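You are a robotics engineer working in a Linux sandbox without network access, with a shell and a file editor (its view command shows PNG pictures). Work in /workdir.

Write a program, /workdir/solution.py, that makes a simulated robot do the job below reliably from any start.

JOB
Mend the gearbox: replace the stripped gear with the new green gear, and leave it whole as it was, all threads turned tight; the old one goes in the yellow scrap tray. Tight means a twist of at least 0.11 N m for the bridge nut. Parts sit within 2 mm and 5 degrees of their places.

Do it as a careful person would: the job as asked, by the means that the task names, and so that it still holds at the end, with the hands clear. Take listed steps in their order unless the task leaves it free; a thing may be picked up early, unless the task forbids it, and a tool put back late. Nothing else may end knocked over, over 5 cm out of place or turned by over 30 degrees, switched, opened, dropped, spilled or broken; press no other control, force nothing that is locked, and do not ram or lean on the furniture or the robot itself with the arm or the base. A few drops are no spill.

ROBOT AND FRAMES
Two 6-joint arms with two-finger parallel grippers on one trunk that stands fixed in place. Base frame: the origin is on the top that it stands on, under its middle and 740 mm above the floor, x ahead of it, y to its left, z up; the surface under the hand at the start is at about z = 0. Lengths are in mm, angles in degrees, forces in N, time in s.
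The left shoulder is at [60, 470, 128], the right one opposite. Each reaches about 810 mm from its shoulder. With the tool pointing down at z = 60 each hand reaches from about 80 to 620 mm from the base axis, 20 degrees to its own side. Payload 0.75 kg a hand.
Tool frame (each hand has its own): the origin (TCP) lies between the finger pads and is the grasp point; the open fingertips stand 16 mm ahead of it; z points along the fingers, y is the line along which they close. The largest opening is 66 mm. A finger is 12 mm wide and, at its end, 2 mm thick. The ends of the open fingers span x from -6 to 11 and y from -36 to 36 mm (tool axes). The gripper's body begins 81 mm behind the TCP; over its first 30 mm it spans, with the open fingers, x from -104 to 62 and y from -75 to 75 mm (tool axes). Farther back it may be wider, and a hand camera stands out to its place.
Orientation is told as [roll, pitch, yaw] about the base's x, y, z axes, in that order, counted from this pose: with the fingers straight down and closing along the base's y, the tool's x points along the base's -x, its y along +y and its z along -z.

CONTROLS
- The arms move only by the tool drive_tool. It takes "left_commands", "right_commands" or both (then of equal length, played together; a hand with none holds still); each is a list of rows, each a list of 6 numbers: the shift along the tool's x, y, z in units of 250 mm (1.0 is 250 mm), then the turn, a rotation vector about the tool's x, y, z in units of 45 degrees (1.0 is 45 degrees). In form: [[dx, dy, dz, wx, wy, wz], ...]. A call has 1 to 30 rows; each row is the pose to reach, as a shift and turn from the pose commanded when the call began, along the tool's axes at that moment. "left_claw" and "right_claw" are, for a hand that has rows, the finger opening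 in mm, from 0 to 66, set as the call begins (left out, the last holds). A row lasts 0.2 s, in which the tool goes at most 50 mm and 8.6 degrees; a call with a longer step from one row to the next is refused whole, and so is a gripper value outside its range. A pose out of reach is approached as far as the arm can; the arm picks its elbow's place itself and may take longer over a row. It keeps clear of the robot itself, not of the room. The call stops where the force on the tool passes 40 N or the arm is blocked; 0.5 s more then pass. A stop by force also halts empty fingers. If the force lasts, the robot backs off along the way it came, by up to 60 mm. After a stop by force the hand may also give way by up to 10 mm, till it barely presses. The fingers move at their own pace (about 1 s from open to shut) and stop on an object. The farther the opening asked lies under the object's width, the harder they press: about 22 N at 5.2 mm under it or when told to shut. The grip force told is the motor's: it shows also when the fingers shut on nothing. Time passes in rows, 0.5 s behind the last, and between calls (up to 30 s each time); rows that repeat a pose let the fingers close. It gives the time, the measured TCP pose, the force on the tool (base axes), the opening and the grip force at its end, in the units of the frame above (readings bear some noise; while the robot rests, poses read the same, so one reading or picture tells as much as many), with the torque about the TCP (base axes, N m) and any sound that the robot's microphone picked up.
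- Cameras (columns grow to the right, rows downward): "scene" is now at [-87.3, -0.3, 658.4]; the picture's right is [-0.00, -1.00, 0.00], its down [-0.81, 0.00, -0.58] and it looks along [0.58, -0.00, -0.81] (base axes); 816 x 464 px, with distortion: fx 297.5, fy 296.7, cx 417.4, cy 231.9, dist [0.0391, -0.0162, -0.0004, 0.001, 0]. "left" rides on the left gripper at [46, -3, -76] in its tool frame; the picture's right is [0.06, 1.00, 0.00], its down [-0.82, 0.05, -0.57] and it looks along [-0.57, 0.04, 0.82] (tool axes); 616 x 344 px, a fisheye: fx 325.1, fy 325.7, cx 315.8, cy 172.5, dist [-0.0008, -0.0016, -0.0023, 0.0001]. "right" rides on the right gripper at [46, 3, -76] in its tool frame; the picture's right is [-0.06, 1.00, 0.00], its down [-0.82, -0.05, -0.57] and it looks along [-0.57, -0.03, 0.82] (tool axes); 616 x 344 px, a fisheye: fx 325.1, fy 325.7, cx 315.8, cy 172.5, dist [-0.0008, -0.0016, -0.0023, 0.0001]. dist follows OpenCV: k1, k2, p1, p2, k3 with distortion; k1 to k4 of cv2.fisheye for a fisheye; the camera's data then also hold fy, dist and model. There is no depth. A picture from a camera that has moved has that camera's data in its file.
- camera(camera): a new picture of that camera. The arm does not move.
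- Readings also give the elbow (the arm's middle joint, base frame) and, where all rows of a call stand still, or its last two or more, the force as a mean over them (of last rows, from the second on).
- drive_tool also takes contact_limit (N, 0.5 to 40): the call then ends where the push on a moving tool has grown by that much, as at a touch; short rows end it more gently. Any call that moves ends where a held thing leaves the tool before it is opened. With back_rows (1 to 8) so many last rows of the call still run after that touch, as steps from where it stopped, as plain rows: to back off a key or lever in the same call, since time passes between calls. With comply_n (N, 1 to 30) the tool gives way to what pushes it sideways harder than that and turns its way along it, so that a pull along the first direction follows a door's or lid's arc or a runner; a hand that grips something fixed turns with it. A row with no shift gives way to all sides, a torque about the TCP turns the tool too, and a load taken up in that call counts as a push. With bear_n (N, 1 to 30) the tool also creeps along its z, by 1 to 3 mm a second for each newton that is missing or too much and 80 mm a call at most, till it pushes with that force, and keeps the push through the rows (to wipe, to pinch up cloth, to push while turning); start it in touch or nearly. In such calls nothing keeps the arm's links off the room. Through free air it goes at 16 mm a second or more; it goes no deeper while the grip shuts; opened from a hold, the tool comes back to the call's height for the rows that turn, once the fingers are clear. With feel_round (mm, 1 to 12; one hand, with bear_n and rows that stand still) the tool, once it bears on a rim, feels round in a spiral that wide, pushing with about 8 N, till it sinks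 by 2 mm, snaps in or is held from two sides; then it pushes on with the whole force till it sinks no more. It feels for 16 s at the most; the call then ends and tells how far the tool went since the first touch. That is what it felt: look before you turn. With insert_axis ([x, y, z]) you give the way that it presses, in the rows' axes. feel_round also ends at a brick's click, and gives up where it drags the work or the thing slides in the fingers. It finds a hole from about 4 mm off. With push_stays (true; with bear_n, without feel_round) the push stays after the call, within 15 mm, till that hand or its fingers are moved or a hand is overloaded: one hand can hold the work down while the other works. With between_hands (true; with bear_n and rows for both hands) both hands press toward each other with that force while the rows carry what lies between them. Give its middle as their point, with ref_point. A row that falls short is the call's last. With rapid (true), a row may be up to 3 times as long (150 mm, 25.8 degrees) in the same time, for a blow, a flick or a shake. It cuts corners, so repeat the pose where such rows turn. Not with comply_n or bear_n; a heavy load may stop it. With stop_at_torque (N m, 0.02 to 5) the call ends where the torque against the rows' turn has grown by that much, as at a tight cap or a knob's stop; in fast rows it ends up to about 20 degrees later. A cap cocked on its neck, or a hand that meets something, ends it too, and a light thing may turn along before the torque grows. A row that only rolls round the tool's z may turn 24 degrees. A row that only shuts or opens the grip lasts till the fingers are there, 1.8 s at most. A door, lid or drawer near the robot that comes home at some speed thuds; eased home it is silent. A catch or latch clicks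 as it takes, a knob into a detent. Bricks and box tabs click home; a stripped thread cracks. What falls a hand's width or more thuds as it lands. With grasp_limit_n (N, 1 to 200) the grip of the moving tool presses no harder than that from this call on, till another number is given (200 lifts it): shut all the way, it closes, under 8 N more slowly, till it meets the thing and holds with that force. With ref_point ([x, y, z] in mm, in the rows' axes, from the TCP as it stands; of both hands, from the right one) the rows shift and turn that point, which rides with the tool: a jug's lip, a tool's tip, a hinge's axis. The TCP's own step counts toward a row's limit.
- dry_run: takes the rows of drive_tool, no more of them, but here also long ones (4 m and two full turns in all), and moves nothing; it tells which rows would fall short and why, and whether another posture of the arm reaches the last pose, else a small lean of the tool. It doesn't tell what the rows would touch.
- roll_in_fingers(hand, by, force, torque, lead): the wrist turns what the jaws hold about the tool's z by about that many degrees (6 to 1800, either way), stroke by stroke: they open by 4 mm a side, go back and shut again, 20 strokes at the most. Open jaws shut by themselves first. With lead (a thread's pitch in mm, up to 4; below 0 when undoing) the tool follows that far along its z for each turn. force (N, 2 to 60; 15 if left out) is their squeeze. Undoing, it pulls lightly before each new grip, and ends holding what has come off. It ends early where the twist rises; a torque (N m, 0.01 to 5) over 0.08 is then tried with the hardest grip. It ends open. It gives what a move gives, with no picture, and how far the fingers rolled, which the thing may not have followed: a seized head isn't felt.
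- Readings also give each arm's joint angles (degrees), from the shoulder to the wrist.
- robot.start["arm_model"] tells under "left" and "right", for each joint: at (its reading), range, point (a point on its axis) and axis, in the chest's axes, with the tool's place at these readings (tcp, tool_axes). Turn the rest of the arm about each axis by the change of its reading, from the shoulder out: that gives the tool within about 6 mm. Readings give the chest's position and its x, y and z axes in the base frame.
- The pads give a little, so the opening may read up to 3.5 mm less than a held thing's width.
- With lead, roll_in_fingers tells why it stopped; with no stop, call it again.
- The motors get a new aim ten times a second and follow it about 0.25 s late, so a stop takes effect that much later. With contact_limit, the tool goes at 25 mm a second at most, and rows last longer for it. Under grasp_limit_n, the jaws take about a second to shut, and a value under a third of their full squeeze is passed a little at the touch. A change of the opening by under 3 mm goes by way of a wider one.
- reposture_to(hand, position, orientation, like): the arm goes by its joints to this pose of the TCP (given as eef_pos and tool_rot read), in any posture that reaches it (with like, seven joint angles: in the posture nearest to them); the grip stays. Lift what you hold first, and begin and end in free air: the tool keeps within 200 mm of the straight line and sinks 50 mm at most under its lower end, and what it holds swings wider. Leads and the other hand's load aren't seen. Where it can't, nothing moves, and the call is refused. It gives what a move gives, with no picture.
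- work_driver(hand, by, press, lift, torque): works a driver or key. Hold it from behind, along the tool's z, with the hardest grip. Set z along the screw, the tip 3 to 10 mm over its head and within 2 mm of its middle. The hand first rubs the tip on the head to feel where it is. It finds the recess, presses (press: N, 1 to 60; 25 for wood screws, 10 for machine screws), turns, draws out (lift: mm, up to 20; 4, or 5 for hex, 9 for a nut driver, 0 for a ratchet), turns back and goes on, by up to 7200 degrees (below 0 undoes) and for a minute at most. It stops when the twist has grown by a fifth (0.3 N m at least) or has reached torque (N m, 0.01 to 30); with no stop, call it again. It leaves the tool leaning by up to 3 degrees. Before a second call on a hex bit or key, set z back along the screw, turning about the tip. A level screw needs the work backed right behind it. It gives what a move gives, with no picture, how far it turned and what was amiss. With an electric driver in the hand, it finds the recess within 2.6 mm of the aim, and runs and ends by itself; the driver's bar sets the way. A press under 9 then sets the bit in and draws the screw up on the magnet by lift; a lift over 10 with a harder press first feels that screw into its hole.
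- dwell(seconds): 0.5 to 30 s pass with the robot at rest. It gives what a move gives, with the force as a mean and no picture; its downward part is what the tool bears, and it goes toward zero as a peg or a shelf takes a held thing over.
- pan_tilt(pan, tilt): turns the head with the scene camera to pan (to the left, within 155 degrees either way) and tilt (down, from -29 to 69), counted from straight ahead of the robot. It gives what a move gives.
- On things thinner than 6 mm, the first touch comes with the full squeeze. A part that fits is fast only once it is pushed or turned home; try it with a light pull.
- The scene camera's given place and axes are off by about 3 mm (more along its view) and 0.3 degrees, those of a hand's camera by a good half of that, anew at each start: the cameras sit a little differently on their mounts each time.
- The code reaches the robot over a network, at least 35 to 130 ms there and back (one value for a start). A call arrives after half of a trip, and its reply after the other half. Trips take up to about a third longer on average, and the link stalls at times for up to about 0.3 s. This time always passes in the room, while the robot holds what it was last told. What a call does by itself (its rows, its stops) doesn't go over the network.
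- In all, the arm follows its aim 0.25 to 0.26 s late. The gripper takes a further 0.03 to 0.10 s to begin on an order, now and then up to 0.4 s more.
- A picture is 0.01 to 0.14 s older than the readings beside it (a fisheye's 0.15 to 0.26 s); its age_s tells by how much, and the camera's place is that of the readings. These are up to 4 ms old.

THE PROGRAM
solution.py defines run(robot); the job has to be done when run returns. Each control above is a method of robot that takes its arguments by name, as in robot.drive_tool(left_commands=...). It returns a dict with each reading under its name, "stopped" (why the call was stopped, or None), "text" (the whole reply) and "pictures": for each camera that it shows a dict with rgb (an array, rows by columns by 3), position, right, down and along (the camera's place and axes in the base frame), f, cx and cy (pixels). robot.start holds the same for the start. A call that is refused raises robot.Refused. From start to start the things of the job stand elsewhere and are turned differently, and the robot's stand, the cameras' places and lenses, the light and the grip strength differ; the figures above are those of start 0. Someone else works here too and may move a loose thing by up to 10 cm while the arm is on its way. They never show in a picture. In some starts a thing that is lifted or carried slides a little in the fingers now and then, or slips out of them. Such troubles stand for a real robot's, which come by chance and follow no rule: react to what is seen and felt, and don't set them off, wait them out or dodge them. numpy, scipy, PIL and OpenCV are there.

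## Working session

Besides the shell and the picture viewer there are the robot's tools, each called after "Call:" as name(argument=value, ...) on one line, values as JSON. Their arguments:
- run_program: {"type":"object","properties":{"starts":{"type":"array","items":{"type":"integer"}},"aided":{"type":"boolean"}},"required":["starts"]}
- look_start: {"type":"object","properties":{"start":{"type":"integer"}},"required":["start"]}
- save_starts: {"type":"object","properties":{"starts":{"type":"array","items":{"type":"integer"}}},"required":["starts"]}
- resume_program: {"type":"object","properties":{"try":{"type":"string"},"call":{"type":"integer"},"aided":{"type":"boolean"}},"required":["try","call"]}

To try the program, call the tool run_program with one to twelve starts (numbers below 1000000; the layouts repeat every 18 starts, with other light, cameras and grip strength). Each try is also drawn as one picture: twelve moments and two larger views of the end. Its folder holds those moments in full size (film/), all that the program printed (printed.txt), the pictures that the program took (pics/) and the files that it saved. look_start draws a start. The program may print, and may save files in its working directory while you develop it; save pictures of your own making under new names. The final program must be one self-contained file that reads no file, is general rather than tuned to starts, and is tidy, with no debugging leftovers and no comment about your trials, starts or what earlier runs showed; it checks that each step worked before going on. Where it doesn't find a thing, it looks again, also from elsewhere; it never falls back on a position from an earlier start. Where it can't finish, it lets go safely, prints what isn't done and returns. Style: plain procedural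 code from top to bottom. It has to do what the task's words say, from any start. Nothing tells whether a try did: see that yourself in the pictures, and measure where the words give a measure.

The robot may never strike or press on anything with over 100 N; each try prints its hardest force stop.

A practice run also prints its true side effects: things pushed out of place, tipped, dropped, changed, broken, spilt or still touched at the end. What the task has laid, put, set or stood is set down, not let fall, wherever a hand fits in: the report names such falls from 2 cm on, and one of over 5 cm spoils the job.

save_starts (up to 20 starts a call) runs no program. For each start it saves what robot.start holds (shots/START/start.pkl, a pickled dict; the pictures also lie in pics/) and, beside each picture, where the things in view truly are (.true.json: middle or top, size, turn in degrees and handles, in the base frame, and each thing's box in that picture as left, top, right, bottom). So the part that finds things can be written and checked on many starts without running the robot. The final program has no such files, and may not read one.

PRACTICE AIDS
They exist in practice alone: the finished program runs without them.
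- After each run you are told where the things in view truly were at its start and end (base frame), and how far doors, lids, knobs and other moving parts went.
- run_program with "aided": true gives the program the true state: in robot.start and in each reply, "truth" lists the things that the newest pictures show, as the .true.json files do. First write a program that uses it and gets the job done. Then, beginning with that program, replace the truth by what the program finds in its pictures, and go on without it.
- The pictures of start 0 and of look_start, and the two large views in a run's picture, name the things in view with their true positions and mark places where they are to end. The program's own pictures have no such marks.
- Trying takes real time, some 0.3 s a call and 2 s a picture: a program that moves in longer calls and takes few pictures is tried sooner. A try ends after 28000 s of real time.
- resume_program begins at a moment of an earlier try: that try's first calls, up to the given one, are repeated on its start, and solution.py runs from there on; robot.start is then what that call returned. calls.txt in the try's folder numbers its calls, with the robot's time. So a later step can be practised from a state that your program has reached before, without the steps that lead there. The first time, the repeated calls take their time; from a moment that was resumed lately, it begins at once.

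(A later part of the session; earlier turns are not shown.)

```bash
cd /workdir && cat src/a_base.py src/b_shapes.py src/e_look.py
```

```text
"""Mend the gearbox: undo the nuts, lift the bridge off, swap the gear, build it up again and scrap the old gear.

Poses are 4 x 4 matrices in mm, angles are in degrees. The gearbox's own frame has its origin on the table under
the gearbox's middle, y toward the motor end and z up. A part's frame has its origin in the middle of its underside.
"""
from types import SimpleNamespace

import cv2
import numpy as np

inv, norm = np.linalg.inv, np.linalg.norm
S = SimpleNamespace()  # what the program knows of the robot and the things


class Setback(Exception):
    """A step did not work out."""


# ---------------------------------------------------------------- poses

def turn(v):
    return cv2.Rodrigues(np.radians(np.array(v, float)))[0]


def rotvec(R):
    return np.degrees(cv2.Rodrigues(np.ascontiguousarray(R))[0].ravel())


def pose(p=(0, 0, 0), R=np.eye(3)):
    M = np.eye(4)
    M[:3, :3], M[:3, 3] = R, p
    return M


def apply(M, P):
    return np.asarray(P, float) @ M[:3, :3].T + M[:3, 3]


def gap(A, B):
    """The shift and turn, in the outer frame's axes, that take A to B."""
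    return np.r_[B[:3, 3] - A[:3, 3], rotvec(B[:3, :3] @ A[:3, :3].T)]


def shifted(M, d):
    return pose(M[:3, 3] + d[:3], turn(d[3:]) @ M[:3, :3])


def raised(M, z):
    return pose((0, 0, z)) @ M


def spun(M, angle):
    return M @ pose(R=turn([0, 0, angle]))


def pointing(roll, pitch, yaw):
    return turn([0, 0, yaw]) @ turn([0, pitch, 0]) @ turn([roll, 0, 0]) @ np.diag([-1., 1, -1])


def from_axes(axes):
    return turn(rotvec(np.array(axes, float).T))


def cross(a, b):
    return a[..., 0] * b[..., 1] - a[..., 1] * b[..., 0]


# ---------------------------------------------------------------- the things, as stacks of coloured prisms

PALETTE = {'board': (190, 172, 140), 'wood': (160, 125, 80), 'frame': (66, 62, 62), 'red': (150, 32, 24),
           'brass': (135, 92, 24), 'blue': (30, 58, 120), 'green': (30, 90, 36), 'brown': (100, 64, 36),
           'black': (36, 32, 30), 'yellow': (185, 130, 8), 'hole': (12, 14, 10)}
COLOURS = list(PALETTE)


def ring(r, x=0, y=0, n=24):
    t = np.arange(n) * 2 * np.pi / n
    return np.c_[x + r * np.cos(t), y + r * np.sin(t)]


def rect(x0, x1, y0, y1):
    return np.array([[x0, y0], [x1, y0], [x1, y1], [x0, y1]], float)


def wheel():
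    tooth = np.array([[21.65, -1.4], [25.7, -.5], [25.7, .5], [21.65, 1.4]])
    return np.vstack([tooth @ turn([0, 0, 7.5 + 15 * i])[:2, :2].T for i in range(24)])


def prism(colour, z0, z1, *loops, sharp=True):
    """Without a colour, a prism only hides what is behind it. The edges of sharp ones are looked for in pictures."""
    a = np.vstack(loops)
    lo, hi = a.min(0), a.max(0)
    return SimpleNamespace(colour=COLOURS.index(colour) if colour else -1, z=np.array([z0, z1], float), corner=a,
                           ahead=np.vstack([np.roll(l, -1, 0) - l for l in loops]),
                           behind=np.vstack([l - np.roll(l, 1, 0) for l in loops]),
                           lo=lo, hi=hi, round=norm(2 * a - lo - hi, axis=1).max() < 1.2 * (hi - lo).min(),
                           sharp=sharp and bool(colour))


def moved(shape, by, sharp=True):
    return [SimpleNamespace(**{**vars(p), 'z': p.z + by[2], 'corner': p.corner + by[:2], 'lo': p.lo + by[:2],
                               'hi': p.hi + by[:2], 'sharp': p.sharp and sharp}) for p in shape]


def gear(colour):
    return [prism(colour, 0, 8, ring(7), sharp=False), prism(colour, 8, 16, wheel()),
            prism(colour, 16, 24, ring(9), sharp=False), prism('hole', 24, 24.05, ring(2.6, n=12))]


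def bridge(rise):
    """The white gear and its pulley come off with the bridge. They hang in it, or rise in it where they are borne."""
    holes = [ring(2.7, 0, y, 12) for y in (-STUD_Y, GEAR_Y, BLUE_Y, STUD_Y)]
    shaft = moved(PULLEY, (0, 0, 4)) + [prism(None, -18, -10, ring(26)), prism(None, -34, 4, ring(7))]
    return [prism('red', 0, 4, rect(-13, 13, -102, 102), *holes),
            prism('red', 4, 14, rect(-13, -10, -18, 70), rect(10, 13, -18, 70)),
            prism('hole', 0, .1, *holes, sharp=False)] + moved(shaft, (0, WHITE_Y, rise))


def grasp(point, lean, roll=0):
    """The tool's pose that has a point between its pads, closing along x with the camera on the y side."""
    R = turn([0, roll, 0]) @ turn([lean, 0, 0]) @ pointing(0, 0, -90)
    return pose(np.array(point) - R @ [1 if lean else 0, 0, 9], R)


def spare(grasp, opening, width, lying=pose()):
    return SimpleNamespace(grasp=grasp, opening=opening, width=width, lying=lying)


def resting(x, z, pitch, roll):
    return pose((x, 0, z), turn([pitch, 0, 0]) @ turn([0, roll, 0]))


BOARD_TOP, PLATE_TOP, PILLAR_TOP, PIN_TOP, PULLEY_SEAT, STUD_TOP = 18, 54, 81, 85, 92, 95
BLUE_Y, GEAR_Y, WHITE_Y, STUD_Y = 27.3, -7.1, -41.5, 90
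BOARD = [prism('board', 0, BOARD_TOP, rect(-145, 175, -340, 340), sharp=False)]
# The rim round the frame, the leaflet and three pegs.
FIXTURES = [prism('wood', 18, 26, rect(-39, 39, -110, 110), rect(-33, 33, -104, 104), sharp=False),
            prism(None, 18, 19, rect(-33, 33, -104, 104)),
            *[prism(None, 0, z, rect(x, 400, -240, 240)) for x, z in ((186, 50), (212, 120), (250, 270))],
            *[prism(None, 18, 32, ring(3, x, -190, 12)) for x in (-45, 30, 105)]]
FRAME = [prism('frame', 50, PLATE_TOP, rect(-32, 32, -103, 103)),
         prism('frame', 18, 50, rect(-32, 32, -103, -97), rect(-32, 32, 97, 103)),
         prism(None, PLATE_TOP, 64, ring(12, 0, 62)), prism(None, PLATE_TOP, 62, ring(26, 0, BLUE_Y)),
         prism(None, 62, 70, ring(12, 0, BLUE_Y)),
         *[prism(None, PLATE_TOP, PIN_TOP, ring(2.5, 0, y, 6)) for y in (BLUE_Y, GEAR_Y, WHITE_Y)],
         *[prism('brass', PLATE_TOP, PILLAR_TOP, ring(5.2, 0, y, 12)) for y in (-STUD_Y, STUD_Y)],
         *[prism(None, PILLAR_TOP, STUD_TOP, ring(2.5, 0, y, 6)) for y in (-STUD_Y, STUD_Y)]]
NUT = [prism('brass', 0, 3, ring(5), sharp=False), prism('brass', 3, 12, ring(10), ring(2.6, n=12))]
PULLEY = [prism('black', 11, 13, ring(15)), prism(None, 0, 11, ring(14.8))]
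TRAY_EDGE = np.vstack([ring(10, 45 * x, 45 * y, 12)[np.arange(4) + 3 * i - 12]
                       for i, (x, y) in enumerate([(1, 1), (-1, 1), (-1, -1), (1, -1)])])
TRAY = [prism('yellow', 0, 22, TRAY_EDGE, TRAY_EDGE * .95), prism('yellow', 0, 4, TRAY_EDGE, sharp=False)]

# The left hand as it steadies the frame.
STEADYING = [prism(None, 54, 130, rect(-50, -19, 76, 150), rect(19, 50, 76, 150)),
             prism(None, 85, 300, rect(-78, 78, 130, 330)), prism(None, 195, 300, rect(-26, 26, 85, 140)),
             prism(None, 62, 100, rect(-16, 16, 150, 210))]

SIDE = {'left': 1, 'right': -1}
OTHER = {'left': 'right', 'right': 'left'}
# A part's own grasp fits it to the gearbox; its spare ones get it out of a tight place or set it upright.
# spins: turns that leave it as it was; phases: turns to try when looking for it; middle, area: its patch from above
GEAR_WAYS = dict(seat=(0, GEAR_Y, PLATE_TOP), hand='right', grasp=grasp((0, 0, 12), 15), opening=66, width=49,
                 spare=[spare(grasp((0, 0, 26), lean), 36, 21.5) for lean in (15, -10)],
                 spins=range(0, 360, 15), phases=(0, -5, 5), lying=pose(), middle=12, area=1600)
NUT_WAYS = dict(shape=NUT, colour='brass', grasp=spun(grasp((0, 0, 12), 0), 180), opening=34, width=18.3,
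                spare=[spare(spun(grasp((0, 0, 12.5), lean), 180), 27, 18.3) for lean in (0, 20)],
                spins=range(0, 360, 15), phases=(0,), lying=pose(), middle=8, area=330)
# The bridge lies on the white gear's hub, or else tipped on to that gear's rim, or on its side.
ON_HUB = resting(0, 18.2, -10.2, 0)
TOPPLED = {'bridge': [resting(-5 * side, z, pitch, roll * side)
                      for z, pitch, roll in ((20.2, -6.7, 41), (18.3, -2, 109)) for side in (1, -1)]}
BRIDGE_SPARES = [*[spare(pose(R=turn([0, 0, yaw])) @ grasp((0, y, 7), 15), 35, 25.3, ON_HUB)
                   for yaw, y in ((0, -9), (0, 15), (180, -15))],
                 *[spare(grasp((0, 0, 7), 15, -28 * side), 44, 28, ON_HUB) for side in (1, -1)],
                 *[spare(grasp((-3 * side, 8, 7), 15, -90 * side), 32, 11.5, resting(0, 22.3, -7, 48 * side))
                   for side in (1, -1)]]
PARTS = {
    'old gear': SimpleNamespace(shape=gear('brown'), colour='brown', **GEAR_WAYS),
    'new gear': SimpleNamespace(shape=gear('green'), colour='green', **GEAR_WAYS),
    'left nut': SimpleNamespace(seat=(0, STUD_Y, 85), hand='left', **NUT_WAYS),
    'right nut': SimpleNamespace(seat=(0, -STUD_Y, 85), hand='right', **NUT_WAYS),
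    'bridge': SimpleNamespace(shape=bridge(7), colour='red', seat=(0, 0, PILLAR_TOP), hand='right',
                              grasp=grasp((0, -9, 5), 15), opening=44, width=25.3, spare=BRIDGE_SPARES,
                              spins=(0,), phases=(0,), lying=ON_HUB, middle=24, area=4600),
    'tray': SimpleNamespace(shape=TRAY, colour='yellow', phases=(0,), lying=pose(), middle=12, area=10000)}
PLATE, SHAFT = bridge(7)[:3], bridge(7)[3:]
HANGING = {**{name: part.shape for name, part in PARTS.items()}, 'bridge': bridge(0)}
# The edge of a finger that the hand's camera sees, from the finger's inner face.
FINGER = np.array([[15.6, 18.65, -20], [8.73, .26, 17], [-1.02, -.13, 16], [-21.93, 5.76, -40]])


def hand_points(width):
    fingers = [(x, side * (width / 2 + y), z)
               for z, x0, x1, thick in ((17, -6, 11, 3), (0, -8, 12, 10), (-20, -15, 16, 19), (-50, -26, 25, 32))
               for x in (x0, (x0 + x1) / 2, x1) for y in (0, thick) for side in (1, -1)]
    rail = [(x, y, -81) for x in (-32, 0, 32) for y in np.linspace(-75, 75, 7)]
    block = [(x, y, z) for x in (-104, -80, -55) for y in (-24, 0, 24) for z in (-81, -125)]
    camera = [(x, y, z) for x in (35, 62) for y in (-14, 14) for z in (-62, -95)]
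    return np.array(fingers + rail + block + camera, float)


def rim_points(p, step):
    """Points along a prism's sides, about a step apart, with the direction of the side at each."""
    length = norm(p.ahead, axis=1)
    n = np.ceil(length / step).astype(int)
    i = np.repeat(np.arange(len(n)), n)
    along = (np.arange(n.sum()) - np.repeat(n.cumsum() - n, n) + .5) / n[i]
    return p.corner[i] + along[:, None] * p.ahead[i], p.ahead[i] / length[i, None]


def underside(shape):
    return np.vstack([np.insert(rim_points(p, 8)[0], 2, p.z[0], 1) for p in shape])


def clearance(points, things):
    """How far the points stay from the things."""
    least = np.inf
    for shape, M in things:
        Q = apply(inv(M), points)
        for p in shape:
            out, half = np.abs(Q[..., :2] - (p.lo + p.hi) / 2), (p.hi - p.lo) / 2
            beside = norm(out, axis=-1) - half[0] if p.round else (out - half).max(-1)
            least = min(least, np.maximum(beside, np.abs(Q[..., 2] - p.z.mean()) - np.ptp(p.z) / 2).min())
    return least


# ---------------------------------------------------------------- what is where

AROUND = (-220, 184, -420, 420)  # where things may lie, in the gearbox's frame


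def gearbox(without=None):
    fitted = [moved(PARTS[name].shape, S.at[name][:3, 3], 'gear' not in name) for name in S.fitted if name != without]
    return sum(fitted, FRAME + FIXTURES)


def things(hand=None, without=None):
    """Shapes and poses of the gearbox, the loose things and the other hand, if it steadies the frame."""
    loose = [(PARTS[name].shape, M) for name, M in S.at.items() if name != without and name not in S.fitted]
    hands = [(STEADYING, facing(OTHER[h])) for h, a in S.arm.items() if a.steadying and h != hand]
    return [(gearbox(without), np.eye(4))] + loose + hands


def facing(hand):
    """The half turn that makes the right hand's way with a thing the left hand's."""
    return pose(R=turn([0, 0, 180 * (hand == 'left')]))


def eye(hand):
    return tool(hand) @ S.arm[hand].mount if hand else S.scene_eye


def in_sight(hand, without=None):
    """The gearbox, the other things, the board and what the hand holds, in the frame of its camera (or the scene's)."""
    held = S.arm[hand].held if hand else None
    mine = [(HANGING[held], carried(hand))] if held not in (None, without) else []
    return [(shape, inv(eye(hand)) @ M) for shape, M in things(hand, without) + [(BOARD, np.eye(4))] + mine]


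def photograph(hand):
    a, c = S.arm[hand], S.robot.camera(camera=hand)['pictures'][hand]
    a.read = camera_pose(c) @ inv(a.told_mount)
    c['hidden'] = finger_mask(c, a.mount, width(hand))
    a.gain = board_gain(c, in_sight(hand), a.gain)
    develop(c, a.gain)
    return c


def sight(hand, c):
    """Correct the arm's readings by where its camera sees the gearbox; tells whether it does."""
    a, (box, *others) = S.arm[hand], in_sight(hand)
    doubt, pivot = min(6, *doubts(a, a.read)) if a.sightings else 12, tool(hand)[:3, 3]
    for doubt in (doubt, doubt + 6):
        slack, fits = np.repeat([doubt, doubt / 3], 3), []
        for yaw in (0, -4, 4) if doubt > 7 else (0,):
            fit = track(c, box[0], [nudged(box[1], np.array([0, 0, 0, 0, 0, yaw]), pivot)], others, slack,
                        int(min(80, 7 * doubt - 8)) if doubt > 2 else 0, pivot)
            fits.append(track(c, box[0], fit[:1], others, slack, 0, pivot) if doubt > 2 and fit[1] < .7 else fit)
        M, share, count = max(fits, key=lambda f: f[1] * f[2])
        if share > .44 and count > 35:
            a.error = gap(a.read, S.box @ inv(M) @ inv(a.mount))
            a.sightings.append((a.read, a.error))
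            return True
    return False


def inspect(hand, c):
    """See how the held part sits in the fingers; it may have slid down in them, or else the bridge may have swung."""
    a = S.arm[hand]
    others, slack, most = in_sight(hand, a.held), (1.5, 1.5, 5, 4, 1, 1 if a.held == 'bridge' else 5), 12
    slides = [(0, 0, 0), (4, 0, 0), (8, 0, 0), (0, 0, 25)]
    swings = [(2, angle, 0) for angle in (14, -14) if a.held == 'bridge']
    for guesses in slides, swings:
        for slid, swung, search in guesses:
            guess = inv(a.mount) @ a.grip @ pose((0, 0, -slid), turn([swung, 0, 0]))
            M, share, count = track(c, HANGING[a.held], [guess], others, slack, search, a.way.grasp[:3, 3])
            if share > .45 and count > most:
                best, most = a.mount @ M, count * 1.1
        if most > 12:
            a.grip = best
            return


def watch(hand):
    """Look at what the hand holds and at the gearbox, unless the bridge, held or half on, would mislead."""
    a, c = S.arm[hand], photograph(hand)
    if a.held:
        inspect(hand, c)
    if a.held == 'bridge' or 'bridge' in S.fitted and S.at['bridge'][2, 3] > PILLAR_TOP:
        return
    if not sight(hand, c):
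        a.sightings.clear()
        raise Setback('the %s hand does not see the gearbox' % hand)


def get_bearings(hand):
    """Where the hand's error is not known, look at the whole gearbox from well above its end."""
    if not S.arm[hand].sightings:
        travel(hand, facing(hand) @ pose((0, -90, 170), pointing(0, 0, 90)), 66)
        watch(hand)


def rise(hand, c, piece, beside, place):
    """How far a piece of the bridge stands above its place, as seen from above; beside it is the rest of the bridge."""
    guesses = [inv(eye(hand)) @ raised(place, z) for z in (0, 4, 8, 13)]
    others = in_sight(hand, 'bridge') + [(beside, guesses[0])]
    M, _, count = max((track(c, piece, [G], others, (.7, .7, 5, .3, .3, .3)) for G in guesses), key=lambda f: f[2])
    if count < 12:
        raise Setback('the bridge does not show clearly')
    return (eye(hand) @ M)[2, 3] - place[2, 3]


def end_rise():
    """How far the bridge's left end stands above its pillar, as seen face on by the hand that steadies the frame."""
    c, grid = photograph('left'), np.mgrid[-9:10, 102:103, 76:106:.5].transpose(1, 2, 3, 0)[:, 0]
    redness = sample(c['tone'], project(c, apply(inv(eye('left')), grid)))[..., 1].mean(0)
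    return grid[0, np.convolve(redness, np.ones(8), 'valid').argmax(), 2] - PILLAR_TOP


def locate(hand, c, name, guesses, search):
    """Fit a thing to the picture near each of the guesses and keep the best fit; tells whether it is there."""
    part, others, most = PARTS[name], in_sight(hand, name), 24
    for G in guesses:
        turned = [inv(eye(hand)) @ spun(G, phase) for phase in part.phases]
        slack = np.sqrt(np.square([[15, 15, 2.5], [1.5, 1.5, 10]]) @ G[:3, :3] ** 2).ravel()
        M, share, count = track(c, part.shape, turned, others, slack, search)
        if share > .45 and count > most:
            S.at[name], most = eye(hand) @ M, count
            S.lost.discard(name)
    return most > 24


def candidates(hand, c, name):
    """Places for a thing on the patches of its colour that no other thing accounts for, the likeliest first."""
    part, z = PARTS[name], BOARD_TOP + PARTS[name].middle
    pieces, found = patches(c, eye(hand), part.colour, z, AROUND), []
    if name == 'bridge' and len(pieces) > 1:  # its gear or pulley may hide its middle
        pieces.append(np.vstack(sorted(pieces, key=len)[-2:]))
    for points in pieces:
        middle, yaw = box_round(points)
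        misfit = abs(np.log(4 * len(points) / part.area))
        if misfit < 1.4 and clearance(np.array([[*middle, BOARD_TOP + 5]]), things(hand, name)) > 0:
            found.append((misfit, pose((*middle, BOARD_TOP), turn([0, 0, yaw]))))
    return [M for _, M in sorted(found, key=lambda f: f[0])[:3]]


def spot(hand, c, name):
    """Find a thing in a hand's picture, where it should be or anywhere else."""
    if name not in S.lost and locate(hand, c, name, [S.at[name]], 35):
        return True
    rests = [PARTS[name].lying] + TOPPLED.get(name, [])
    return locate(hand, c, name, [S.at[name]] + [M @ R for M in candidates(hand, c, name) for R in rests], 25)


def on_yellow(hand, c, M):
    """Whether the tray's yellow shows all round a gear that lies at M, but not on it."""
    shades = []
    for radius, z in ((36, 0), (15, 16)):
        uv = project(c, apply(inv(eye(hand)) @ M, np.insert(ring(radius), 2, z, 1)))
        shades.append(sample(c['tone'], uv[None])[0, in_view(c, uv), 2])
    return all(map(len, shades)) and np.percentile(shades[0], 25) > np.median(shades[1]) + .15


def survey(c):
    """Find the gearbox, by its red bridge, in a picture of the scene, and the tray and the new gear if they show."""
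    develop(c)
    camera, shape, best = camera_pose(c), gearbox() + BOARD, (0, None, 1.)
    reds = patches(c, camera, 'red', PILLAR_TOP + 4, (120, 560, -350, 350))
    for patch in sorted(reds, key=len)[-4:]:
        in_line = [p for p in reds if (np.abs(p.mean(0) - patch.mean(0))[:2] < [25, 150]).all()]
        middle, yaw = box_round(np.vstack(in_line))
        guess = inv(camera) @ pose((*middle, 0), turn([0, 0, yaw]))
        gain = board_gain(c, [(shape, guess)], 1.)
        develop(c, gain)
        M, share, count = track(c, shape, [guess], [], (20, 20, 3, .4, .4, 5), 8)
        if share > .5 and share * count > best[0]:
            best = share * count, M, gain
    score, M, S.scene_gain = best
    if score < 60:
        return False
    S.box, S.scene_eye = pose((*(camera @ M)[:2, 3], 0), turn(rotvec((camera @ M)[:3, :3]) * [0, 0, 1])), inv(M)
    develop(c, S.scene_gain)
    for name in ('tray', 'new gear'):
        found = candidates(None, c, name)
        if found:
            S.at[name] = found[0]
        else:
            lose(name, pose())
    return True


def scene():
    c = S.robot.camera(camera='scene')['pictures']['scene']
    develop(c, S.scene_gain)
    return c


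def viewpoint(hand, x, y):
    """A pose from which the hand's camera looks down on a place from well above it."""
    shoulder = apply(inv(S.box), S.arm[hand].points[0])
    yaw = np.degrees(np.arctan2(y - shoulder[1], x - shoulder[0]))
    R = pointing(0, 0, yaw)
    return pose(np.array([x, y, 165]) + 105 * R[:, 0], R)


def search(hand, name):
    """Look for a thing that is not where it was: from above its old place, from the head, then all over the board."""
    x, y = S.at[name][:2, 3]
    rest(OTHER[hand])
    travel(hand, viewpoint(hand, x, y), 66)
    if spot(hand, photograph(hand), name):
        return
    rest(hand)
    places = [M[:2, 3] for M in candidates(None, scene(), name)]
    grid = [(u, v) for u in (-100, 90) for v in (-240, -80, 80, 240)]
    for u, v in places + sorted(grid, key=lambda p: np.hypot(p[0] - x, p[1] - y)):
        h = hand if posture(hand, viewpoint(hand, u, v))[1] else OTHER[hand]
        rest(OTHER[h])
        travel(h, viewpoint(h, u, v), 66)
        if spot(h, photograph(h), name):
            return rest(OTHER[hand])
    raise Setback('the %s is nowhere to be seen' % name)
```

```bash
cd /workdir && cat src/c_vision.py; cat dev/hooks.py
```

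```text
# ---------------------------------------------------------------- pictures

MIX = np.array([[1 / 3, 1 / 3, 1 / 3], [1, -1, 0], [.5, .5, -1]], np.float32)
SPREAD = np.array([.55, .16, .22], np.float32)


def tone(rgb):
    """Brightness, red over green and yellow over blue, all on a log scale."""
    return np.log(np.maximum(np.asarray(rgb, np.float32), 0) + 12) @ MIX.T


TONES = tone(list(PALETTE.values()))


def likeness(tones, colour):
    return 1 / (1 + (((tones - TONES[colour]) / SPREAD) ** 2).sum(-1) / 3)


def camera_pose(c):
    return pose(c['position'], from_axes([c['right'], c['down'], c['along']]))


def project(c, P):
    k = c['dist']
    x, y, z = P[..., 0], P[..., 1], P[..., 2]
    if c['model'] == 'fisheye':
        r = np.hypot(x, y) + 1e-9
        a = np.arctan2(r, z)
        q = np.minimum(a, 1.4) ** 2
        s = a * (1 + q * (k[0] + q * (k[1] + q * (k[2] + q * k[3])))) / r
        x, y = x * s, y * s
    else:
        x, y = x / np.maximum(z, 1e-3), y / np.maximum(z, 1e-3)
        q = np.minimum(x * x + y * y, 3.)
        s = 1 + q * (k[0] + q * (k[1] + q * k[4]))
        x, y = x * s + 2 * k[2] * x * y + k[3] * (q + 2 * x * x), y * s + k[2] * (q + 2 * y * y) + 2 * k[3] * x * y
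    return np.stack([c['cx'] + c['f'] * x, c['cy'] + c['fy'] * y], -1)


def rays(c, uv):
    m = (uv - [c['cx'], c['cy']]) / [c['f'], c['fy']]
    for _ in range(5):
        a = norm(m, axis=-1, keepdims=True) + 1e-9
        d = np.c_[m / a * np.sin(a), np.cos(a)] if c['model'] == 'fisheye' else np.c_[m, np.ones(len(m))]
        m = m + (uv - project(c, d)) / [c['f'], c['fy']]
    return d / norm(d, axis=-1, keepdims=True)


def sample(image, uv):
    u, v = np.moveaxis(uv, -1, 0).astype(np.float32)
    return cv2.remap(image, u, v, cv2.INTER_CUBIC, borderMode=cv2.BORDER_REPLICATE)


def in_view(c, uv):
    h, w = c['hidden'].shape
    u, v = np.moveaxis(uv, -1, 0)
    inside = (u > 4) & (u < w - 5) & (v > 4) & (v < h - 5)
    return inside & ~c['hidden'][v.clip(0, h - 1).astype(int), u.clip(0, w - 1).astype(int)]


def develop(c, gain=1.):
    c['soft'] = cv2.GaussianBlur(c['rgb'].astype(np.float32), (0, 0), .7) * np.float32(gain)
    c['tone'] = tone(c['soft'])
    c['maps'] = {}
    c.setdefault('hidden', np.zeros(c['rgb'].shape[:2], bool))


def board_gain(c, things, gain):
    """The gains that give the lit part of the board its known colour; the given ones if little of the board shows."""
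    h, w = c['hidden'].shape
    uv = np.mgrid[8:w:16, 8:h:16].reshape(2, -1).T
    uv = uv[in_view(c, uv)]
    uv = uv[cast(things, rays(c, uv))[1] == COLOURS.index('board')]
    if len(uv) < 30:
        return gain
    rgb = c['rgb'][uv[:, 1], uv[:, 0]].astype(float)
    return np.array(PALETTE['board']) / np.median(rgb[rgb.sum(1) >= np.median(rgb.sum(1))], axis=0).clip(20)


def finger_mask(c, mount, width):
    mask = np.zeros(c['rgb'].shape[:2], np.uint8)
    rim = np.vstack([[[25, 150, -47], [25, 15, -47], [21, 26, -42]], FINGER[1:], [[-29, 8, -58], [-29, 150, -58]]])
    rim = np.vstack([np.linspace(a, b, 8) for a, b in zip(rim, np.roll(rim, -1, 0))])
    for side in (1, -1):
        uv = project(c, apply(inv(mount), (rim + [0, width / 2, 0]) * [1, side, 1]))
        cv2.fillPoly(mask, [np.rint(uv).astype(np.int32)], 1)
    return cv2.dilate(mask, np.ones((9, 9))) > 0


def cast(things, D):
    """Depth, colour and prism number of what each ray meets. Things are (shape, pose in the camera's frame)."""
    depth, colour, owner = np.full(len(D), 1e9), np.full(len(D), -1), np.full(len(D), -1)
    number = -1
    for shape, M in things:
        o, d = inv(M)[:3, 3], D @ M[:3, :3]
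        dz = np.where(np.abs(d[:, 2]) < 1e-6, 1e-6, d[:, 2])
        for p in shape:
            number += 1
            t = (p.z - o[2]) / dz[:, None]
            enter, leave = np.maximum(t.min(1), 0), t.max(1)
            A, B = o[:2] + d[:, :2] * enter[:, None], o[:2] + d[:, :2] * leave[:, None]
            i = np.flatnonzero((leave > 0) & (enter < depth)
                               & (np.minimum(A, B) < p.hi).all(1) & (np.maximum(A, B) > p.lo).all(1))
            w, across = p.corner - o[:2], cross(d[i, None, :2], p.ahead) + 1e-12
            t, s = cross(w, p.ahead) / across, cross(w, d[i, None, :2]) / across
            met = (s >= 0) & (s < 1) & (t > enter[i, None])
            hit = np.where(met.sum(1) % 2 == 1, enter[i], np.where(met, t, 1e9).min(1))
            ok = (hit <= leave[i]) & (hit < depth[i])
            depth[i[ok]], colour[i[ok]], owner[i[ok]] = hit[ok], p.colour, number
    return depth, colour, owner


def outline(shape, M, step=2.):
    """Points on the rims and upright contours of a shape, with their directions and prism numbers."""
    o = inv(M)[:2, 3]
    rows = []
    for number, p in enumerate(shape):
        if p.sharp:
            xy, direction = rim_points(p, step)
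            rows += [np.c_[xy, np.full(len(xy), z), direction, np.tile([0, number], (len(xy), 1))]
                     for z in p.z[int(p.z[1] - p.z[0] < 1):]]
            xy = p.corner[cross(p.corner - o, p.ahead) * cross(p.corner - o, p.behind) < 0]
            rows += [np.c_[xy, np.tile([z, 0, 0, 1, number], (len(xy), 1))]
                     for z in np.arange(p.z[0] + 1, p.z[1], step)]
    rows = np.vstack(rows)
    return rows[:, :3], rows[:, 3:6], rows[:, 6]


def drawn(c, M, P, D):
    """Where edge points fall in the picture, and the edges' normals there."""
    uv = project(c, apply(M, P))
    t = project(c, apply(M, P + .1 * D)) - uv
    return uv, np.c_[-t[:, 1], t[:, 0]] / (norm(t, axis=1, keepdims=True) + 1e-9)


def visible(c, shape, M, others):
    """The edge points that should show between two known colours, with their directions and those colours."""
    P, D, number = outline(shape, M)
    uv, n = drawn(c, M, P, D)
    ok = in_view(c, uv) & (apply(M, P)[:, 2] > 10)
    P, D, number, uv, n = P[ok], D[ok], number[ok], uv[ok], n[ok]
    beside = (uv + np.array([-2.5, -.3, .3, 2.5])[:, None, None] * n).reshape(-1, 2)
    depth, colour, owner = (a.reshape(4, -1) for a in cast([(shape, M)] + others, rays(c, beside)))
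    own = ((owner[1:3] == number) & (np.abs(depth[1:3] - norm(apply(M, P), axis=1)) < 3)).any(0)
    ok = own & (colour[1] != colour[2]) & (colour[0] == colour[1]) & (colour[2] == colour[3]) & (colour.min(0) >= 0)
    return P[ok], D[ok], colour[1, ok], colour[2, ok]


def halfway(profiles, j):
    """Where, in half pixels from j, each profile is halfway through its step."""
    window = profiles[np.arange(len(j))[:, None], j[:, None] + np.arange(-4, 5)]
    step = window[:, -1:] - window[:, :1]
    done = ((window - window[:, :1]) * step).sum(-1) / ((step * step).sum(-1) + 1e-6)
    return 4.5 - done.clip(0, 1).sum(1)


def find_edges(c, uv, n, A, B, reach):
    """Along each normal, the offset of the best step from colour A to colour B, and how much it counts."""
    s = np.arange(-reach - 3, reach + 3.1, .5)
    rgb = sample(c['soft'], uv[:, None] + s[:, None] * n[:, None])
    t = tone(rgb)
    way = (TONES[B] - TONES[A]) / SPREAD ** 2
    way /= norm(way * SPREAD, axis=1, keepdims=True)
    g = ((t[:, 2:] - t[:, :-2]) * way[:, None]).sum(-1)[:, 4:-4]
    peak = (g[:, 1:-1] >= g[:, :-2]) & (g[:, 1:-1] > g[:, 2:])
    score = peak * g[:, 1:-1].clip(0, .6) * likeness(t[:, 2:-10], A[:, None]) * likeness(t[:, 10:-2], B[:, None])
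    score /= 1 + (s[6:-6] / reach) ** 2
    j, best = score.argmax(1) + 6, score.max(1)
    return s[j] + halfway(rgb, j) / 2, (best / .12).clip(0, 1) * (best > .02)


def nudged(M, x, pivot):
    R = turn(x[3:])
    return M @ pose(pivot + x[:3] - R @ pivot, R)


def align(c, M, M0, P, uv, n, offset, weight, reach, slack, pivot):
    """Move M so that its edge points meet the found edges, staying within about slack of M0."""
    D = inv(M0) @ M
    moved = np.r_[apply(D, pivot) - pivot, rotvec(D[:3, :3])]
    J = np.stack([((project(c, apply(nudged(M, e, pivot), P)) - uv) * n).sum(1) * 100 for e in np.eye(6) / 100], 1)
    hold, x = 1 / np.array(slack, float) ** 2, np.zeros(6)
    for scale in reach * np.array([1, .6, .4, .3, .25]):
        w = weight / (1 + ((offset - J @ x) / scale) ** 2) ** 2 / 4
        x = np.linalg.solve(J.T @ (w[:, None] * J) + np.diag(hold), J.T @ (w * offset) - hold * moved)
    return nudged(M, x, pivot), (np.abs(offset - J @ x) < 1) & (weight > 0)


def slide(c, shape, M, others, reach):
    """Slide a shape over the picture to where its edges have their colours; gives a score and the pose."""
    P, D, A, B = visible(c, shape, M, others)
    if len(P) < 10:
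        return 0, M
    P, D, A, B = (a[::1 + len(P) // 200] for a in (P, D, A, B))
    uv, n = drawn(c, M, P, D)
    maps = c['maps']
    for colour in set(A) | set(B):
        if colour not in maps:
            maps[colour] = np.pad(likeness(c['tone'], colour) * ~c['hidden'], 90)
    total = 0
    for a, b, ka, kb in zip(np.rint(uv - 2 * n).astype(int) + 90, np.rint(uv + 2 * n).astype(int) + 90, A, B):
        a, b = (np.s_[v - reach:v + reach + 1, u - reach:u + reach + 1] for u, v in (a, b))
        total = total + np.maximum(maps[ka][a] * maps[kb][b] - maps[kb][a] * maps[ka][b], 0)
    total = cv2.GaussianBlur(total / (len(P) + 5), (0, 0), 1)
    v, u = np.unravel_index(total.argmax(), total.shape)
    a, b = rays(c, np.median(uv, 0) + [[0, 0], [u - reach, v - reach]])
    return total.max(), pose(R=turn(np.degrees(np.cross(a, b)))) @ M


def track(c, shape, guesses, others, slack, search=0, pivot=np.zeros(3)):
    """Fit a shape to the picture from the best of the guesses; gives its pose, and the share and count of edges met."""
    M0 = M = guesses[0]
    if search:
        _, M, M0 = max((slide(c, shape, G, others, search) + (G,) for G in guesses), key=lambda found: found[0])
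    for i, reach in enumerate((8, 6, 4, 3, 2)):
        if i % 2 == 0:
            P, D, A, B = visible(c, shape, M, others)
        if len(P) < 10:
            return M0, 0, 0
        uv, n = drawn(c, M, P, D)
        offset, weight = find_edges(c, uv, n, A, B, reach)
        M, met = align(c, M, M0, P, uv, n, offset, weight, reach, slack, pivot)
    return M, met.mean(), met.sum()


def fit_mount(c, mount, width):
    """The hand camera's pose in the tool's frame, from the dark fingers' edges in its picture."""
    P, D = [], []
    spans = np.linspace(.35, .95, 12), np.linspace(.2, .8, 5), np.linspace(.04, .9, 20)
    for side in (1, -1):
        corners = (FINGER + [0, width / 2, 0]) * [1, side, 1]
        for a, b, t in zip(corners, corners[1:], spans):
            P.append(a + t[:, None] * (b - a))
            D.append(np.tile(side * (b - a) / norm(b - a), (len(t), 1)))
    P, D, M = np.vstack(P), np.vstack(D), inv(mount)
    grey = c['soft'].mean(-1)
    for reach in (25, 18, 12, 8, 5, 3, 3):
        uv, n = drawn(c, M, P, D)
        s = np.arange(-reach - 3, reach + 3.1, .5)
        profiles = sample(grey, uv[:, None] + s[:, None] * n[:, None]).clip(0)
        rise = np.log((profiles[:, 2:] + 12) / (profiles[:, :-2] + 12))[:, 5:-5]
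        j = rise.argmax(1) + 6
        M, met = align(c, M, inv(mount), P, uv, n, s[j] + halfway(profiles[..., None], j) / 2, 4. * (rise.max(1) > .12),
                       reach * .6, (1.5, 1.5, 1.5, .1, .1, .1), mount[:3, 3])
    return inv(M) if met.mean() > .6 else mount


def patches(c, eye, colour, z, area):
    """The patches of a colour in a view from above of the plane at height z, each as an array of its points."""
    step = 2.
    grid = np.mgrid[area[0]:area[1]:step, area[2]:area[3]:step, z:z + 1].transpose(1, 2, 3, 0)[:, :, 0]
    uv = project(c, apply(inv(eye), grid))
    tones = sample(c['tone'], uv)
    alike = np.stack([likeness(tones, k) for k in range(len(COLOURS))])
    mine = alike[COLOURS.index(colour)]
    mask = in_view(c, uv) & (mine > .35) & (mine > .9 * alike.max(0))
    mask = cv2.morphologyEx(mask.astype(np.uint8), cv2.MORPH_OPEN, np.ones((2, 2)), anchor=(0, 0))
    count, labels = cv2.connectedComponents(cv2.dilate(mask, np.ones((5, 5))))
    found = [grid[(labels == k) & (mask > 0)] for k in range(1, count)]
    return [points for points in found if len(points) > 12]


def box_round(points):
    """The middle of the least rectangle round some points, and the turn that takes y to its long side."""
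    middle, (a, b), angle = cv2.minAreaRect(points[:, :2].astype(np.float32))
    return np.array(middle), (angle + (90 if a > b else 0) + 90) % 180 - 90




# ================================================================ DEBUG
import os, pickle, traceback, builtins
np.set_printoptions(precision=1, suppress=True, linewidth=220)
D = SimpleNamespace(calls=0, depth=0, log=None, pics=[], moves=[], truth={})
def note(*a):
    if D.log is None: D.log = open('trace.txt', 'w')
    print('%4d %4.0fs' % (D.calls, S.now.get('time_s', 0) if hasattr(S, 'now') else 0), ' ' * D.depth, *a, file=D.log); D.log.flush()
def short(M): return '%s%s' % (M[:3, 3].round(1) + 0, (rotvec(M[:3, :3]).round(1) + 0))
def rpy(M):
    R = M[:3, :3] @ np.diag([-1., 1, -1]); yaw = np.degrees(np.arctan2(R[1, 0], R[0, 0])); z = -M[:3, 2]
    return '%s tilt%s yaw %.1f' % (M[:3, 3].round(1) + 0, np.degrees(np.arcsin(z[:2])).round(1) + 0, yaw)
class Wrapped:
    def __init__(s, r): s.r = r; s.Refused = r.Refused; s.start = r.start
    def __getattr__(s, n):
        def f(**k):
            D.calls += 1
            r = getattr(s.r, n)(**k)
            if n == 'camera':
                r['pictures'][k['camera']]['call'] = D.calls
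                t = [x for x in r.get('truth', []) if 'size' in x and 'centre' in x]
                for x in t:
                    if x['name'] == 'gearbox frame' and 'box' not in D.truth: D.truth['box'] = np.array(x['centre']) * [1, 1, 0]
                now = [(x['name'], (np.array(x['centre']) - D.truth.get('box', 0)).round().astype(int).tolist(), x['yaw'], x['tilt']) for x in t]
                new = [x for x in now if x not in D.truth.setdefault(x[0], [])[-2 if 'nut' in x[0] else -1:]]
                for x in new: D.truth[x[0]].append(x)
                if new: note('TRUE', '; '.join('%s %s y%.0f t%.0f' % x for x in new))
            elif r.get('stopped') or 'sound' in r.get('text', '') or 'heard' in r.get('text', ''):
                note('REPLY', [l for l in r['text'].split('\n') if not l.startswith(('left', 'right', 'chest', 'head', 'time'))])
            return r
        return f
def state(hand):
    n = S.now; a = S.arm[hand]
    return '%s F%s Mz %.2f w %.1f' % (rpy(tool(hand)), np.array(n[hand + '_ft_force']), n[hand + '_moment'][2], width(hand)) + (' held %s' % short(carried(hand)) if a.held else '')
def traced(name, after=None, enter=False):
    f = globals()[name]
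    def g(*a, **k):
        words = [x if isinstance(x, str) else round(float(x), 1) for x in a if isinstance(x, (str, int, float))]
        if enter: note('>', name, *words)
        D.depth += 1
        try: r = f(*a, **k)
        finally: D.depth -= 1
        if after: note(name, *words, '->', after(r, *a))
        return r
    globals()[name] = g
for n in "rest approach pick set_down search unscrew take_on_seat look_on_seat twist_pulley rock feel_in guide_white_gear come_over clear_away".split(): traced(n, enter=True)
for n in 'travel settle fingers take let_go lower stroke'.split(): traced(n, lambda r, h, *a: ('' if r is None else str(r)[:5] + ' ') + state(h))
traced('watch', lambda r, h: ('held %s' % short(carried(h))) if S.arm[h].held else '')
_steady = steady
def steady(hand):
    if not (S.arm[hand].steadying and S.now[hand + '_ft_force'][2] > 4): note('> steady', hand)
    return _steady(hand)
traced('on_yellow', lambda r, *a: r)
traced('rise', lambda r, *a: '%.1f %s' % (r, D.last))
traced('end_rise', lambda r: r)
traced('sight', lambda r, h, c: '%s %s err %s' % (r, D.last, S.arm[h].error + 0))
traced('inspect', lambda r, h, c: '%s off %s' % (D.last, gap(np.eye(4), inv(S.arm[h].grip) @ inv(S.arm[h].way.grasp)) + 0))
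traced('locate', lambda r, h, c, n, *a: '%s %s %s' % (r, D.last, short(S.at[n]) if n in S.at else ''))
_move = move
def move(hand, goal, *a, **k):
    A = S.arm[hand]; row = dict(hand=hand, q0=angles(hand), r0=A.read, aim0=A.aim, sag=A.sag.copy(), goal=as_read(hand, goal), touch=k.get('touch'), held=A.held, call=D.calls + 1, t=S.now['time_s'])
    _move(hand, goal, *a, **k)
    D.moves.append(dict(row, q1=angles(hand), r1=A.read, aim1=A.aim, F=S.now[hand + '_ft_force'], Mo=S.now[hand + '_moment']))
    if k.get('touch'): note('touch', state(hand))
_spin = spin
def spin(hand, angle, *a, **k):
    r = _spin(hand, angle, *a, **k)
    if abs(angle) < 20: note('spin', angle, state(hand))
    return r
_track = track
def track(c, shape, guesses, others, slack, search=0, pivot=np.zeros(3)):
    r = _track(c, shape, guesses, others, slack, search, pivot)
    key = (c.get('call', 0), len(shape), shape[0].colour)
    D.last = (D.last + ' ' if getattr(D, 'key', None) == key else '') + '%.2f/%d' % r[1:]; D.key = key
    D.pics.append(dict(call=c.get('call', 0), c={k: v for k, v in c.items() if k not in ('soft', 'tone', 'maps', 'rgb', 'hidden')}, hidden=np.packbits(c['hidden']), gain=c['soft'].mean((0, 1)) / c['rgb'].mean((0, 1)),
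                       shape=shape, guesses=guesses, others=others, slack=slack, search=search, pivot=pivot, result=r))
    return r
def mark(i):
    d = {k: v for k, v in vars(S).items() if k != 'robot'}
    d['now'] = {k: v for k, v in d['now'].items() if k != 'pictures'}
    hear(S.robot.dwell(seconds=.5))
    pickle.dump((D.calls, d, D.truth), open('mark%d.pkl' % i, 'wb')); note('MARK', i, 'call', D.calls)
def stepped(i, f):
    def g(*name):
        if i < FIRST: return
        if i > LAST: raise SystemExit
        if not getattr(D, 'marked', {}).get(i): mark(i); D.marked = {i: 1}
        note('STEP', i, f.__name__, *name)
        try: return f(*name)
        except Setback as e: note('SETBACK', e); raise
    return g
STEPS = [(w, stepped(i, f), *n) for i, (w, f, *n) in enumerate(STEPS)]
_begin, _run = begin, run
def begin(robot):
    if not RESUME: return _begin(robot)
    D.calls, d, D.truth = pickle.load(open(RESUME, 'rb')); vars(S).update(d); S.robot = robot; hear(robot.start)
def run(robot):
    try: _run(Wrapped(robot))
    except SystemExit: pass
    except Exception: note(traceback.format_exc()); print(traceback.format_exc())
    finally: pickle.dump(D.pics, open('tracks.pkl', 'wb')); pickle.dump((D.moves, S.arm), open('moves.pkl', 'wb'))
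    print('time %.0f calls %d' % (S.now['time_s'], D.calls))
```

```bash
cd /workdir && ls runs | grep 050; d=$(ls -d runs/050*197*); grep -n "STEP 8" $d/trace.txt | head; awk '/STEP 8/{f=1} f' $d/trace.txt | grep -E "lower|watch|sight|inspect|SETBACK|TRUE|feel_in" | cut -c1-210 | head -70
```

```text
050_start196
050_start197
050_start198
050_start199
050_start200
050_start201
050_start202
050_start203
050_start209
050_start210
050_start212
050_start213
461: 494  738s  STEP 8 screw_on left nut
566: 588  866s  STEP 8 screw_on left nut
 503  751s   TRUE blue gear [0, 28, 62] y-90 t0; white gear [0, -41, 77] y-93 t0; bearing bridge [0, 1, 88] y-90 t0; bridge nut [-1, -90, 91] y31 t0; output pulley [0, -41, 99] y-93 t0; gearbox frame [0, 0, 56]
 513  760s   TRUE bridge nut [-87, 142, 46] y68 t0
 513  760s   inspect left -> 1.00/28 1.00/28 0.11/3 1.00/28 off [ 0.1 -1.9 -0.2 -2.5 -0.1  0.3]
 516  766s    TRUE bridge nut [-87, 141, 49] y68 t0
 516  766s    sight right -> True 0.78/186 err [5.2 1.9 2.1 0.3 1.7 1.4]
 516  766s   watch right -> 
 521  771s    TRUE bridge nut [-86, 141, 50] y68 t1; bridge nut [-1, -90, 91] y31 t0
 521  771s    sight right -> True 0.68/106 0.72/113 err [5.3 4.3 2.5 0.8 1.6 1.4]
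 521  771s   watch right -> 
 527  780s    TRUE white gear [-1, -41, 77] y-93 t0; bridge nut [0, 90, 110] y70 t3; output pulley [-1, -41, 99] y-93 t0
 527  780s    inspect left -> 0.96/24 0.64/16 0.56/14 0.96/24 off [ 0.  -1.6 -0.8 -2.1 -0.1  0.4]
 527  780s    sight left -> True 0.84/109 err [ 6.7  0.7  1.7  1.  -2.   0.3]
 527  780s   watch left -> held [  0.3  89.5 107.7][   0.2   -0.2 -179.6]
 532  784s   TRUE blue gear [-1, 28, 62] y-90 t0; bridge nut [1, 92, 101] y69 t3; gearbox frame [-1, 0, 56] y-90 t0
 532  784s   inspect left -> 0.81/21 0.78/21 0.37/10 0.81/21 off [-0.  -1.2 -1.3 -1.6 -0.1  0.4]
 532  784s   sight left -> True 0.51/46 err [ 6.9  1.1  1.7  1.  -2.   0.2]
 532  784s  watch left -> held [ 1.3 92.7 98.8][ -0.3  -0.9 179.9]
 534  787s  > feel_in left 95.3 6.0
 535  789s   lower left 89.3 -0.3 0.6 -> 93.78 [ -0.7  90.  113.5] tilt[-0.3 -1. ] yaw -89.5 F[ 5.9 -9.3  3.5] Mz 0.08 w 17.5 held [-0.6 89.2 93.8][   0.6   -1.  -180. ]
 536  791s   lower left 87.8 -0.3 0.6 -> 93.58 [ -0.8  90.1 113.3] tilt[-0.4 -0.8] yaw -89.9 F[-2.7  4.   3.5] Mz -0.02 w 17.5 held [-0.7 89.2 93.6][ -0.8   1.3 179.7]
 539  796s   lower left 89.3 -0.9 2.0 -> 98.38 [ -0.4  92.7 118.1] tilt[-0.4 -0.7] yaw -89.7 F[ 3.  -3.1  5.1] Mz -0.06 w 17.5 held [-0.3 91.8 98.4][ -0.8   1.4 179.9]
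 543  801s   lower left 89.3 1.2 -0.1 -> 98.28 [  2.1  90.2 118. ] tilt[-0.4 -1.2] yaw -89.3 F[ 1.2 -3.  11.4] Mz -0.03 w 17.5 held [ 2.2 89.5 98.3][   0.8   -0.7 -179.8]
 547  807s   lower left 89.3 -2.0 0.0 -> 93.88 [ -0.8  90.  113.6] tilt[-0.3 -0.9] yaw -89.4 F[ 4.9 -6.1  5. ] Mz 0.06 w 17.5 held [-0.7 89.1 93.9][   0.6   -1.1 -179.9]
 548  809s   lower left 87.9 -2.0 0.0 -> 93.78 [ -0.9  89.9 113.5] tilt[-0.4 -0.8] yaw -89.5 F[-2.3  3.   3.2] Mz 0.03 w 17.5 held [-0.8 89.  93.8][   0.8   -1.3 -179.9]
 552  814s   lower left 89.3 0.7 2.3 -> 96.99 [ -0.5  91.  116.7] tilt[-0.3 -0.6] yaw -89.8 F[-0.3 -2.8  1.6] Mz 0.07 w 17.5 held [-0.4 90.  97. ][ -0.6   1.6 179.8]
 556  819s   lower left 89.3 0.2 -1.5 -> 93.67 [ -0.1  89.7 113.4] tilt[ 0.  -1.5] yaw -89.4 F[ 4.9 -5.2  3.7] Mz -0.01 w 17.5 held [-0.1 89.1 93.7][   0.2   -0.2 -179.9]
 557  821s   lower left 87.7 0.2 -1.5 -> 93.57 [ -0.2  89.6 113.3] tilt[-0.1 -1.4] yaw -89.4 F[ 0.9 -1.2  9. ] Mz 0.04 w 17.5 held [-0.2 88.9 93.6][   0.3   -0.4 -179.9]
 561  827s   lower left 89.3 -2.2 1.9 -> 98.28 [ -2.8  93.1 118. ] tilt[-0.2 -1.2] yaw -89.4 F[ 2.7 -5.   7.4] Mz 0.00 w 17.5 held [-2.8 92.3 98.3][   0.5   -0.7 -179.9]
 565  832s   lower left 89.3 2.1 0.9 -> 98.48 [  2.8  91.9 118.2] tilt[-0.4 -0.8] yaw -89.6 F[ 3.1 -3.9  2.5] Mz -0.05 w 17.5 held [ 2.9 91.  98.5][   0.8   -1.3 -180. ]
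 569  838s   lower left 89.3 -1.9 -1.4 -> 93.57 [ -0.7  89.9 113.3] tilt[-0.1 -1.4] yaw -89.3 F[ 4.4 -5.   4.8] Mz 0.00 w 17.5 held [-0.7 89.2 93.6][   0.3   -0.4 -179.8]
 570  840s   lower left 87.6 -1.9 -1.4 -> 93.38 [ -0.8  89.9 113.1] tilt[-0.4 -0.9] yaw -89.3 F[ 3.2 -3.2 11.5] Mz 0.02 w 17.5 held [-0.7 89.  93.4][   0.8   -1.1 -179.8]
 574  845s   lower left 89.3 -0.4 3.3 -> 97.68 [ -0.6  94.7 117.4] tilt[-0.2 -1.2] yaw -89.6 F[ 0.3 -1.7 10.4] Mz -0.05 w 17.5 held [-0.6 94.  97.7][ -0.5   0.7 179.9]
 578  851s   lower left 89.3 1.8 -1.4 -> 93.38 [  0.   89.8 113.1] tilt[ 0.1 -1.2] yaw -89.8 F[ 3.7 -7.4  3.4] Mz 0.05 w 17.5 held [ 0.  89.1 93.4][  0.    0.7 179.7]
 579  853s   lower left 87.4 1.8 -1.4 -> 93.28 [  0.   89.8 113. ] tilt[ 0.1 -1.3] yaw -89.7 F[-6.2  8.   3.2] Mz -0.08 w 17.5 held [ 0.  89.1 93.3][  0.    0.5 179.8]
 583  859s   lower left 89.3 -3.3 0.7 -> 97.88 [ -3.   90.  117.6] tilt[-0.2 -1. ] yaw -89.5 F[ 1.3 -3.2 11.4] Mz 0.07 w 17.5 held [-2.9 89.2 97.9][   0.5   -1.  -180. ]
 587  865s   lower left 89.3 2.1 2.7 -> 97.88 [  2.5  92.4 117.6] tilt[-0.4 -1.1] yaw -89.5 F[ 4.4 -7.   5.4] Mz 0.04 w 17.5 held [ 2.6 91.6 97.9][   0.8   -0.8 -180. ]
 588  866s  SETBACK the left nut does not go on
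 592  870s   TRUE green gear [-1, -7, 66] y-89 t0; white gear [-1, -41, 77] y-92 t0; bridge nut [-87, 142, 52] y67 t0; bridge nut [-1, -89, 91] y31 t0; output pulley [-1, -41, 99] y-92 t0; gearbox frame [-1, 1,
 592  870s   inspect left -> 1.00/28 1.00/28 1.00/28 1.00/28 off [ 0.1 -2.2 -0.1 -2.7 -0.1  0.2]
 599  878s   TRUE bridge nut [-87, 143, 24] y67 t0
 616  894s   TRUE bridge nut [-85, 144, 47] y65 t0
 616  894s   inspect left -> 0.93/25 1.00/27 0.12/4 0.96/26 off [-0.1 -1.9 -0.9 -1.6  0.   0. ]
 620  899s    TRUE bridge nut [-1, 89, 110] y67 t2; bridge nut [-1, -89, 91] y31 t0
 620  899s    inspect left -> 0.75/18 0.54/13 0.00/0 0.75/18 off [ 0.1 -1.7 -1.3 -1.2 -0.   0.1]
 620  899s    sight left -> True 0.67/95 err [ 6.9  1.9  0.4  1.3 -2.   0. ]
 620  899s   watch left -> held [ -1.   90.2 105.5][  0.   -0.7 179.7]
 625  904s   TRUE green gear [-1, -6, 66] y-89 t0; bridge nut [0, 90, 104] y67 t2
 625  904s   inspect left -> 0.78/21 0.77/20 0.39/11 0.78/21 off [ 0.1 -1.3 -1.8 -0.9 -0.   0. ]
 625  904s   sight left -> True 0.57/56 err [ 6.9  2.1  0.3  1.3 -2.   0. ]
 625  904s  watch left -> held [  0.5  91.9 100.4][  -0.2    0.7 -180. ]
 628  908s  > feel_in left 95.3 6.0
 629  910s   lower left 89.3 -0.3 0.6 -> 92.32 [ -0.7  91.3 111.5] tilt[-0.1 -0.8] yaw -89.9 F[ 4.4 -7.3  0.5] Mz 0.04 w 17.5 held [-0.5 90.3 92.3][   0.1    0.  -180. ]
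 630  911s  lower left 86.0 -> 92.23 [ -0.8  91.3 111.4] tilt[-0.3 -0.4] yaw -90.1 F[-4.   4.4  3.7] Mz 0.02 w 17.5 held [-0.6 90.2 92.2][ -0.5   0.6 179.8]
 631  911s   TRUE bridge nut [-1, 91, 96] y67 t0
 631  911s   inspect left -> 0.89/24 0.78/21 0.56/15 0.89/24 off [-0.  -1.1 -2.2 -0.7  0.   0.1]
 631  911s   sight left -> True 0.57/73 err [ 6.7  1.8  0.   1.4 -2.  -0. ]
 631  911s  watch left -> held [-0.4 91.7 92. ][ -0.4   0.2 179.6]
 634  914s   TRUE bridge nut [-1, -89, 91] y31 t0
 634  914s   sight left -> True 0.48/88 err [ 6.4  1.  -0.4  1.7 -1.9 -0. ]
 634  914s  watch left -> 
 718 1055s   TRUE blue gear [0, 28, 62] y-90 t0; green gear [0, -7, 66] y-90 t0; bridge nut [0, 90, 91] y40 t0; bridge nut [-1, -90, 91] y31 t0; gearbox frame [0, 0, 56] y-90 t0
 729 1066s   TRUE stripped gear [-103, 79, 53] y-121 t0
 729 1066s   inspect left -> 0.78/154 0.78/153 0.78/153 0.77/153 off [-1.6  0.5 -0.1  0.7  0.   0.3]
 733 1071s  TRUE stripped gear [90, 175, 99] y-120 t1
 736 1074s   TRUE stripped gear [84, 215, 62] y-121 t1
 736 1074s   inspect left -> 0.51/100 0.50/99 0.50/99 0.52/102 off [-1.6  0.6  0.1  0.5  0.1  0.5]
 743 1082s   TRUE stripped gear [88, 212, 34] y-121 t0
```

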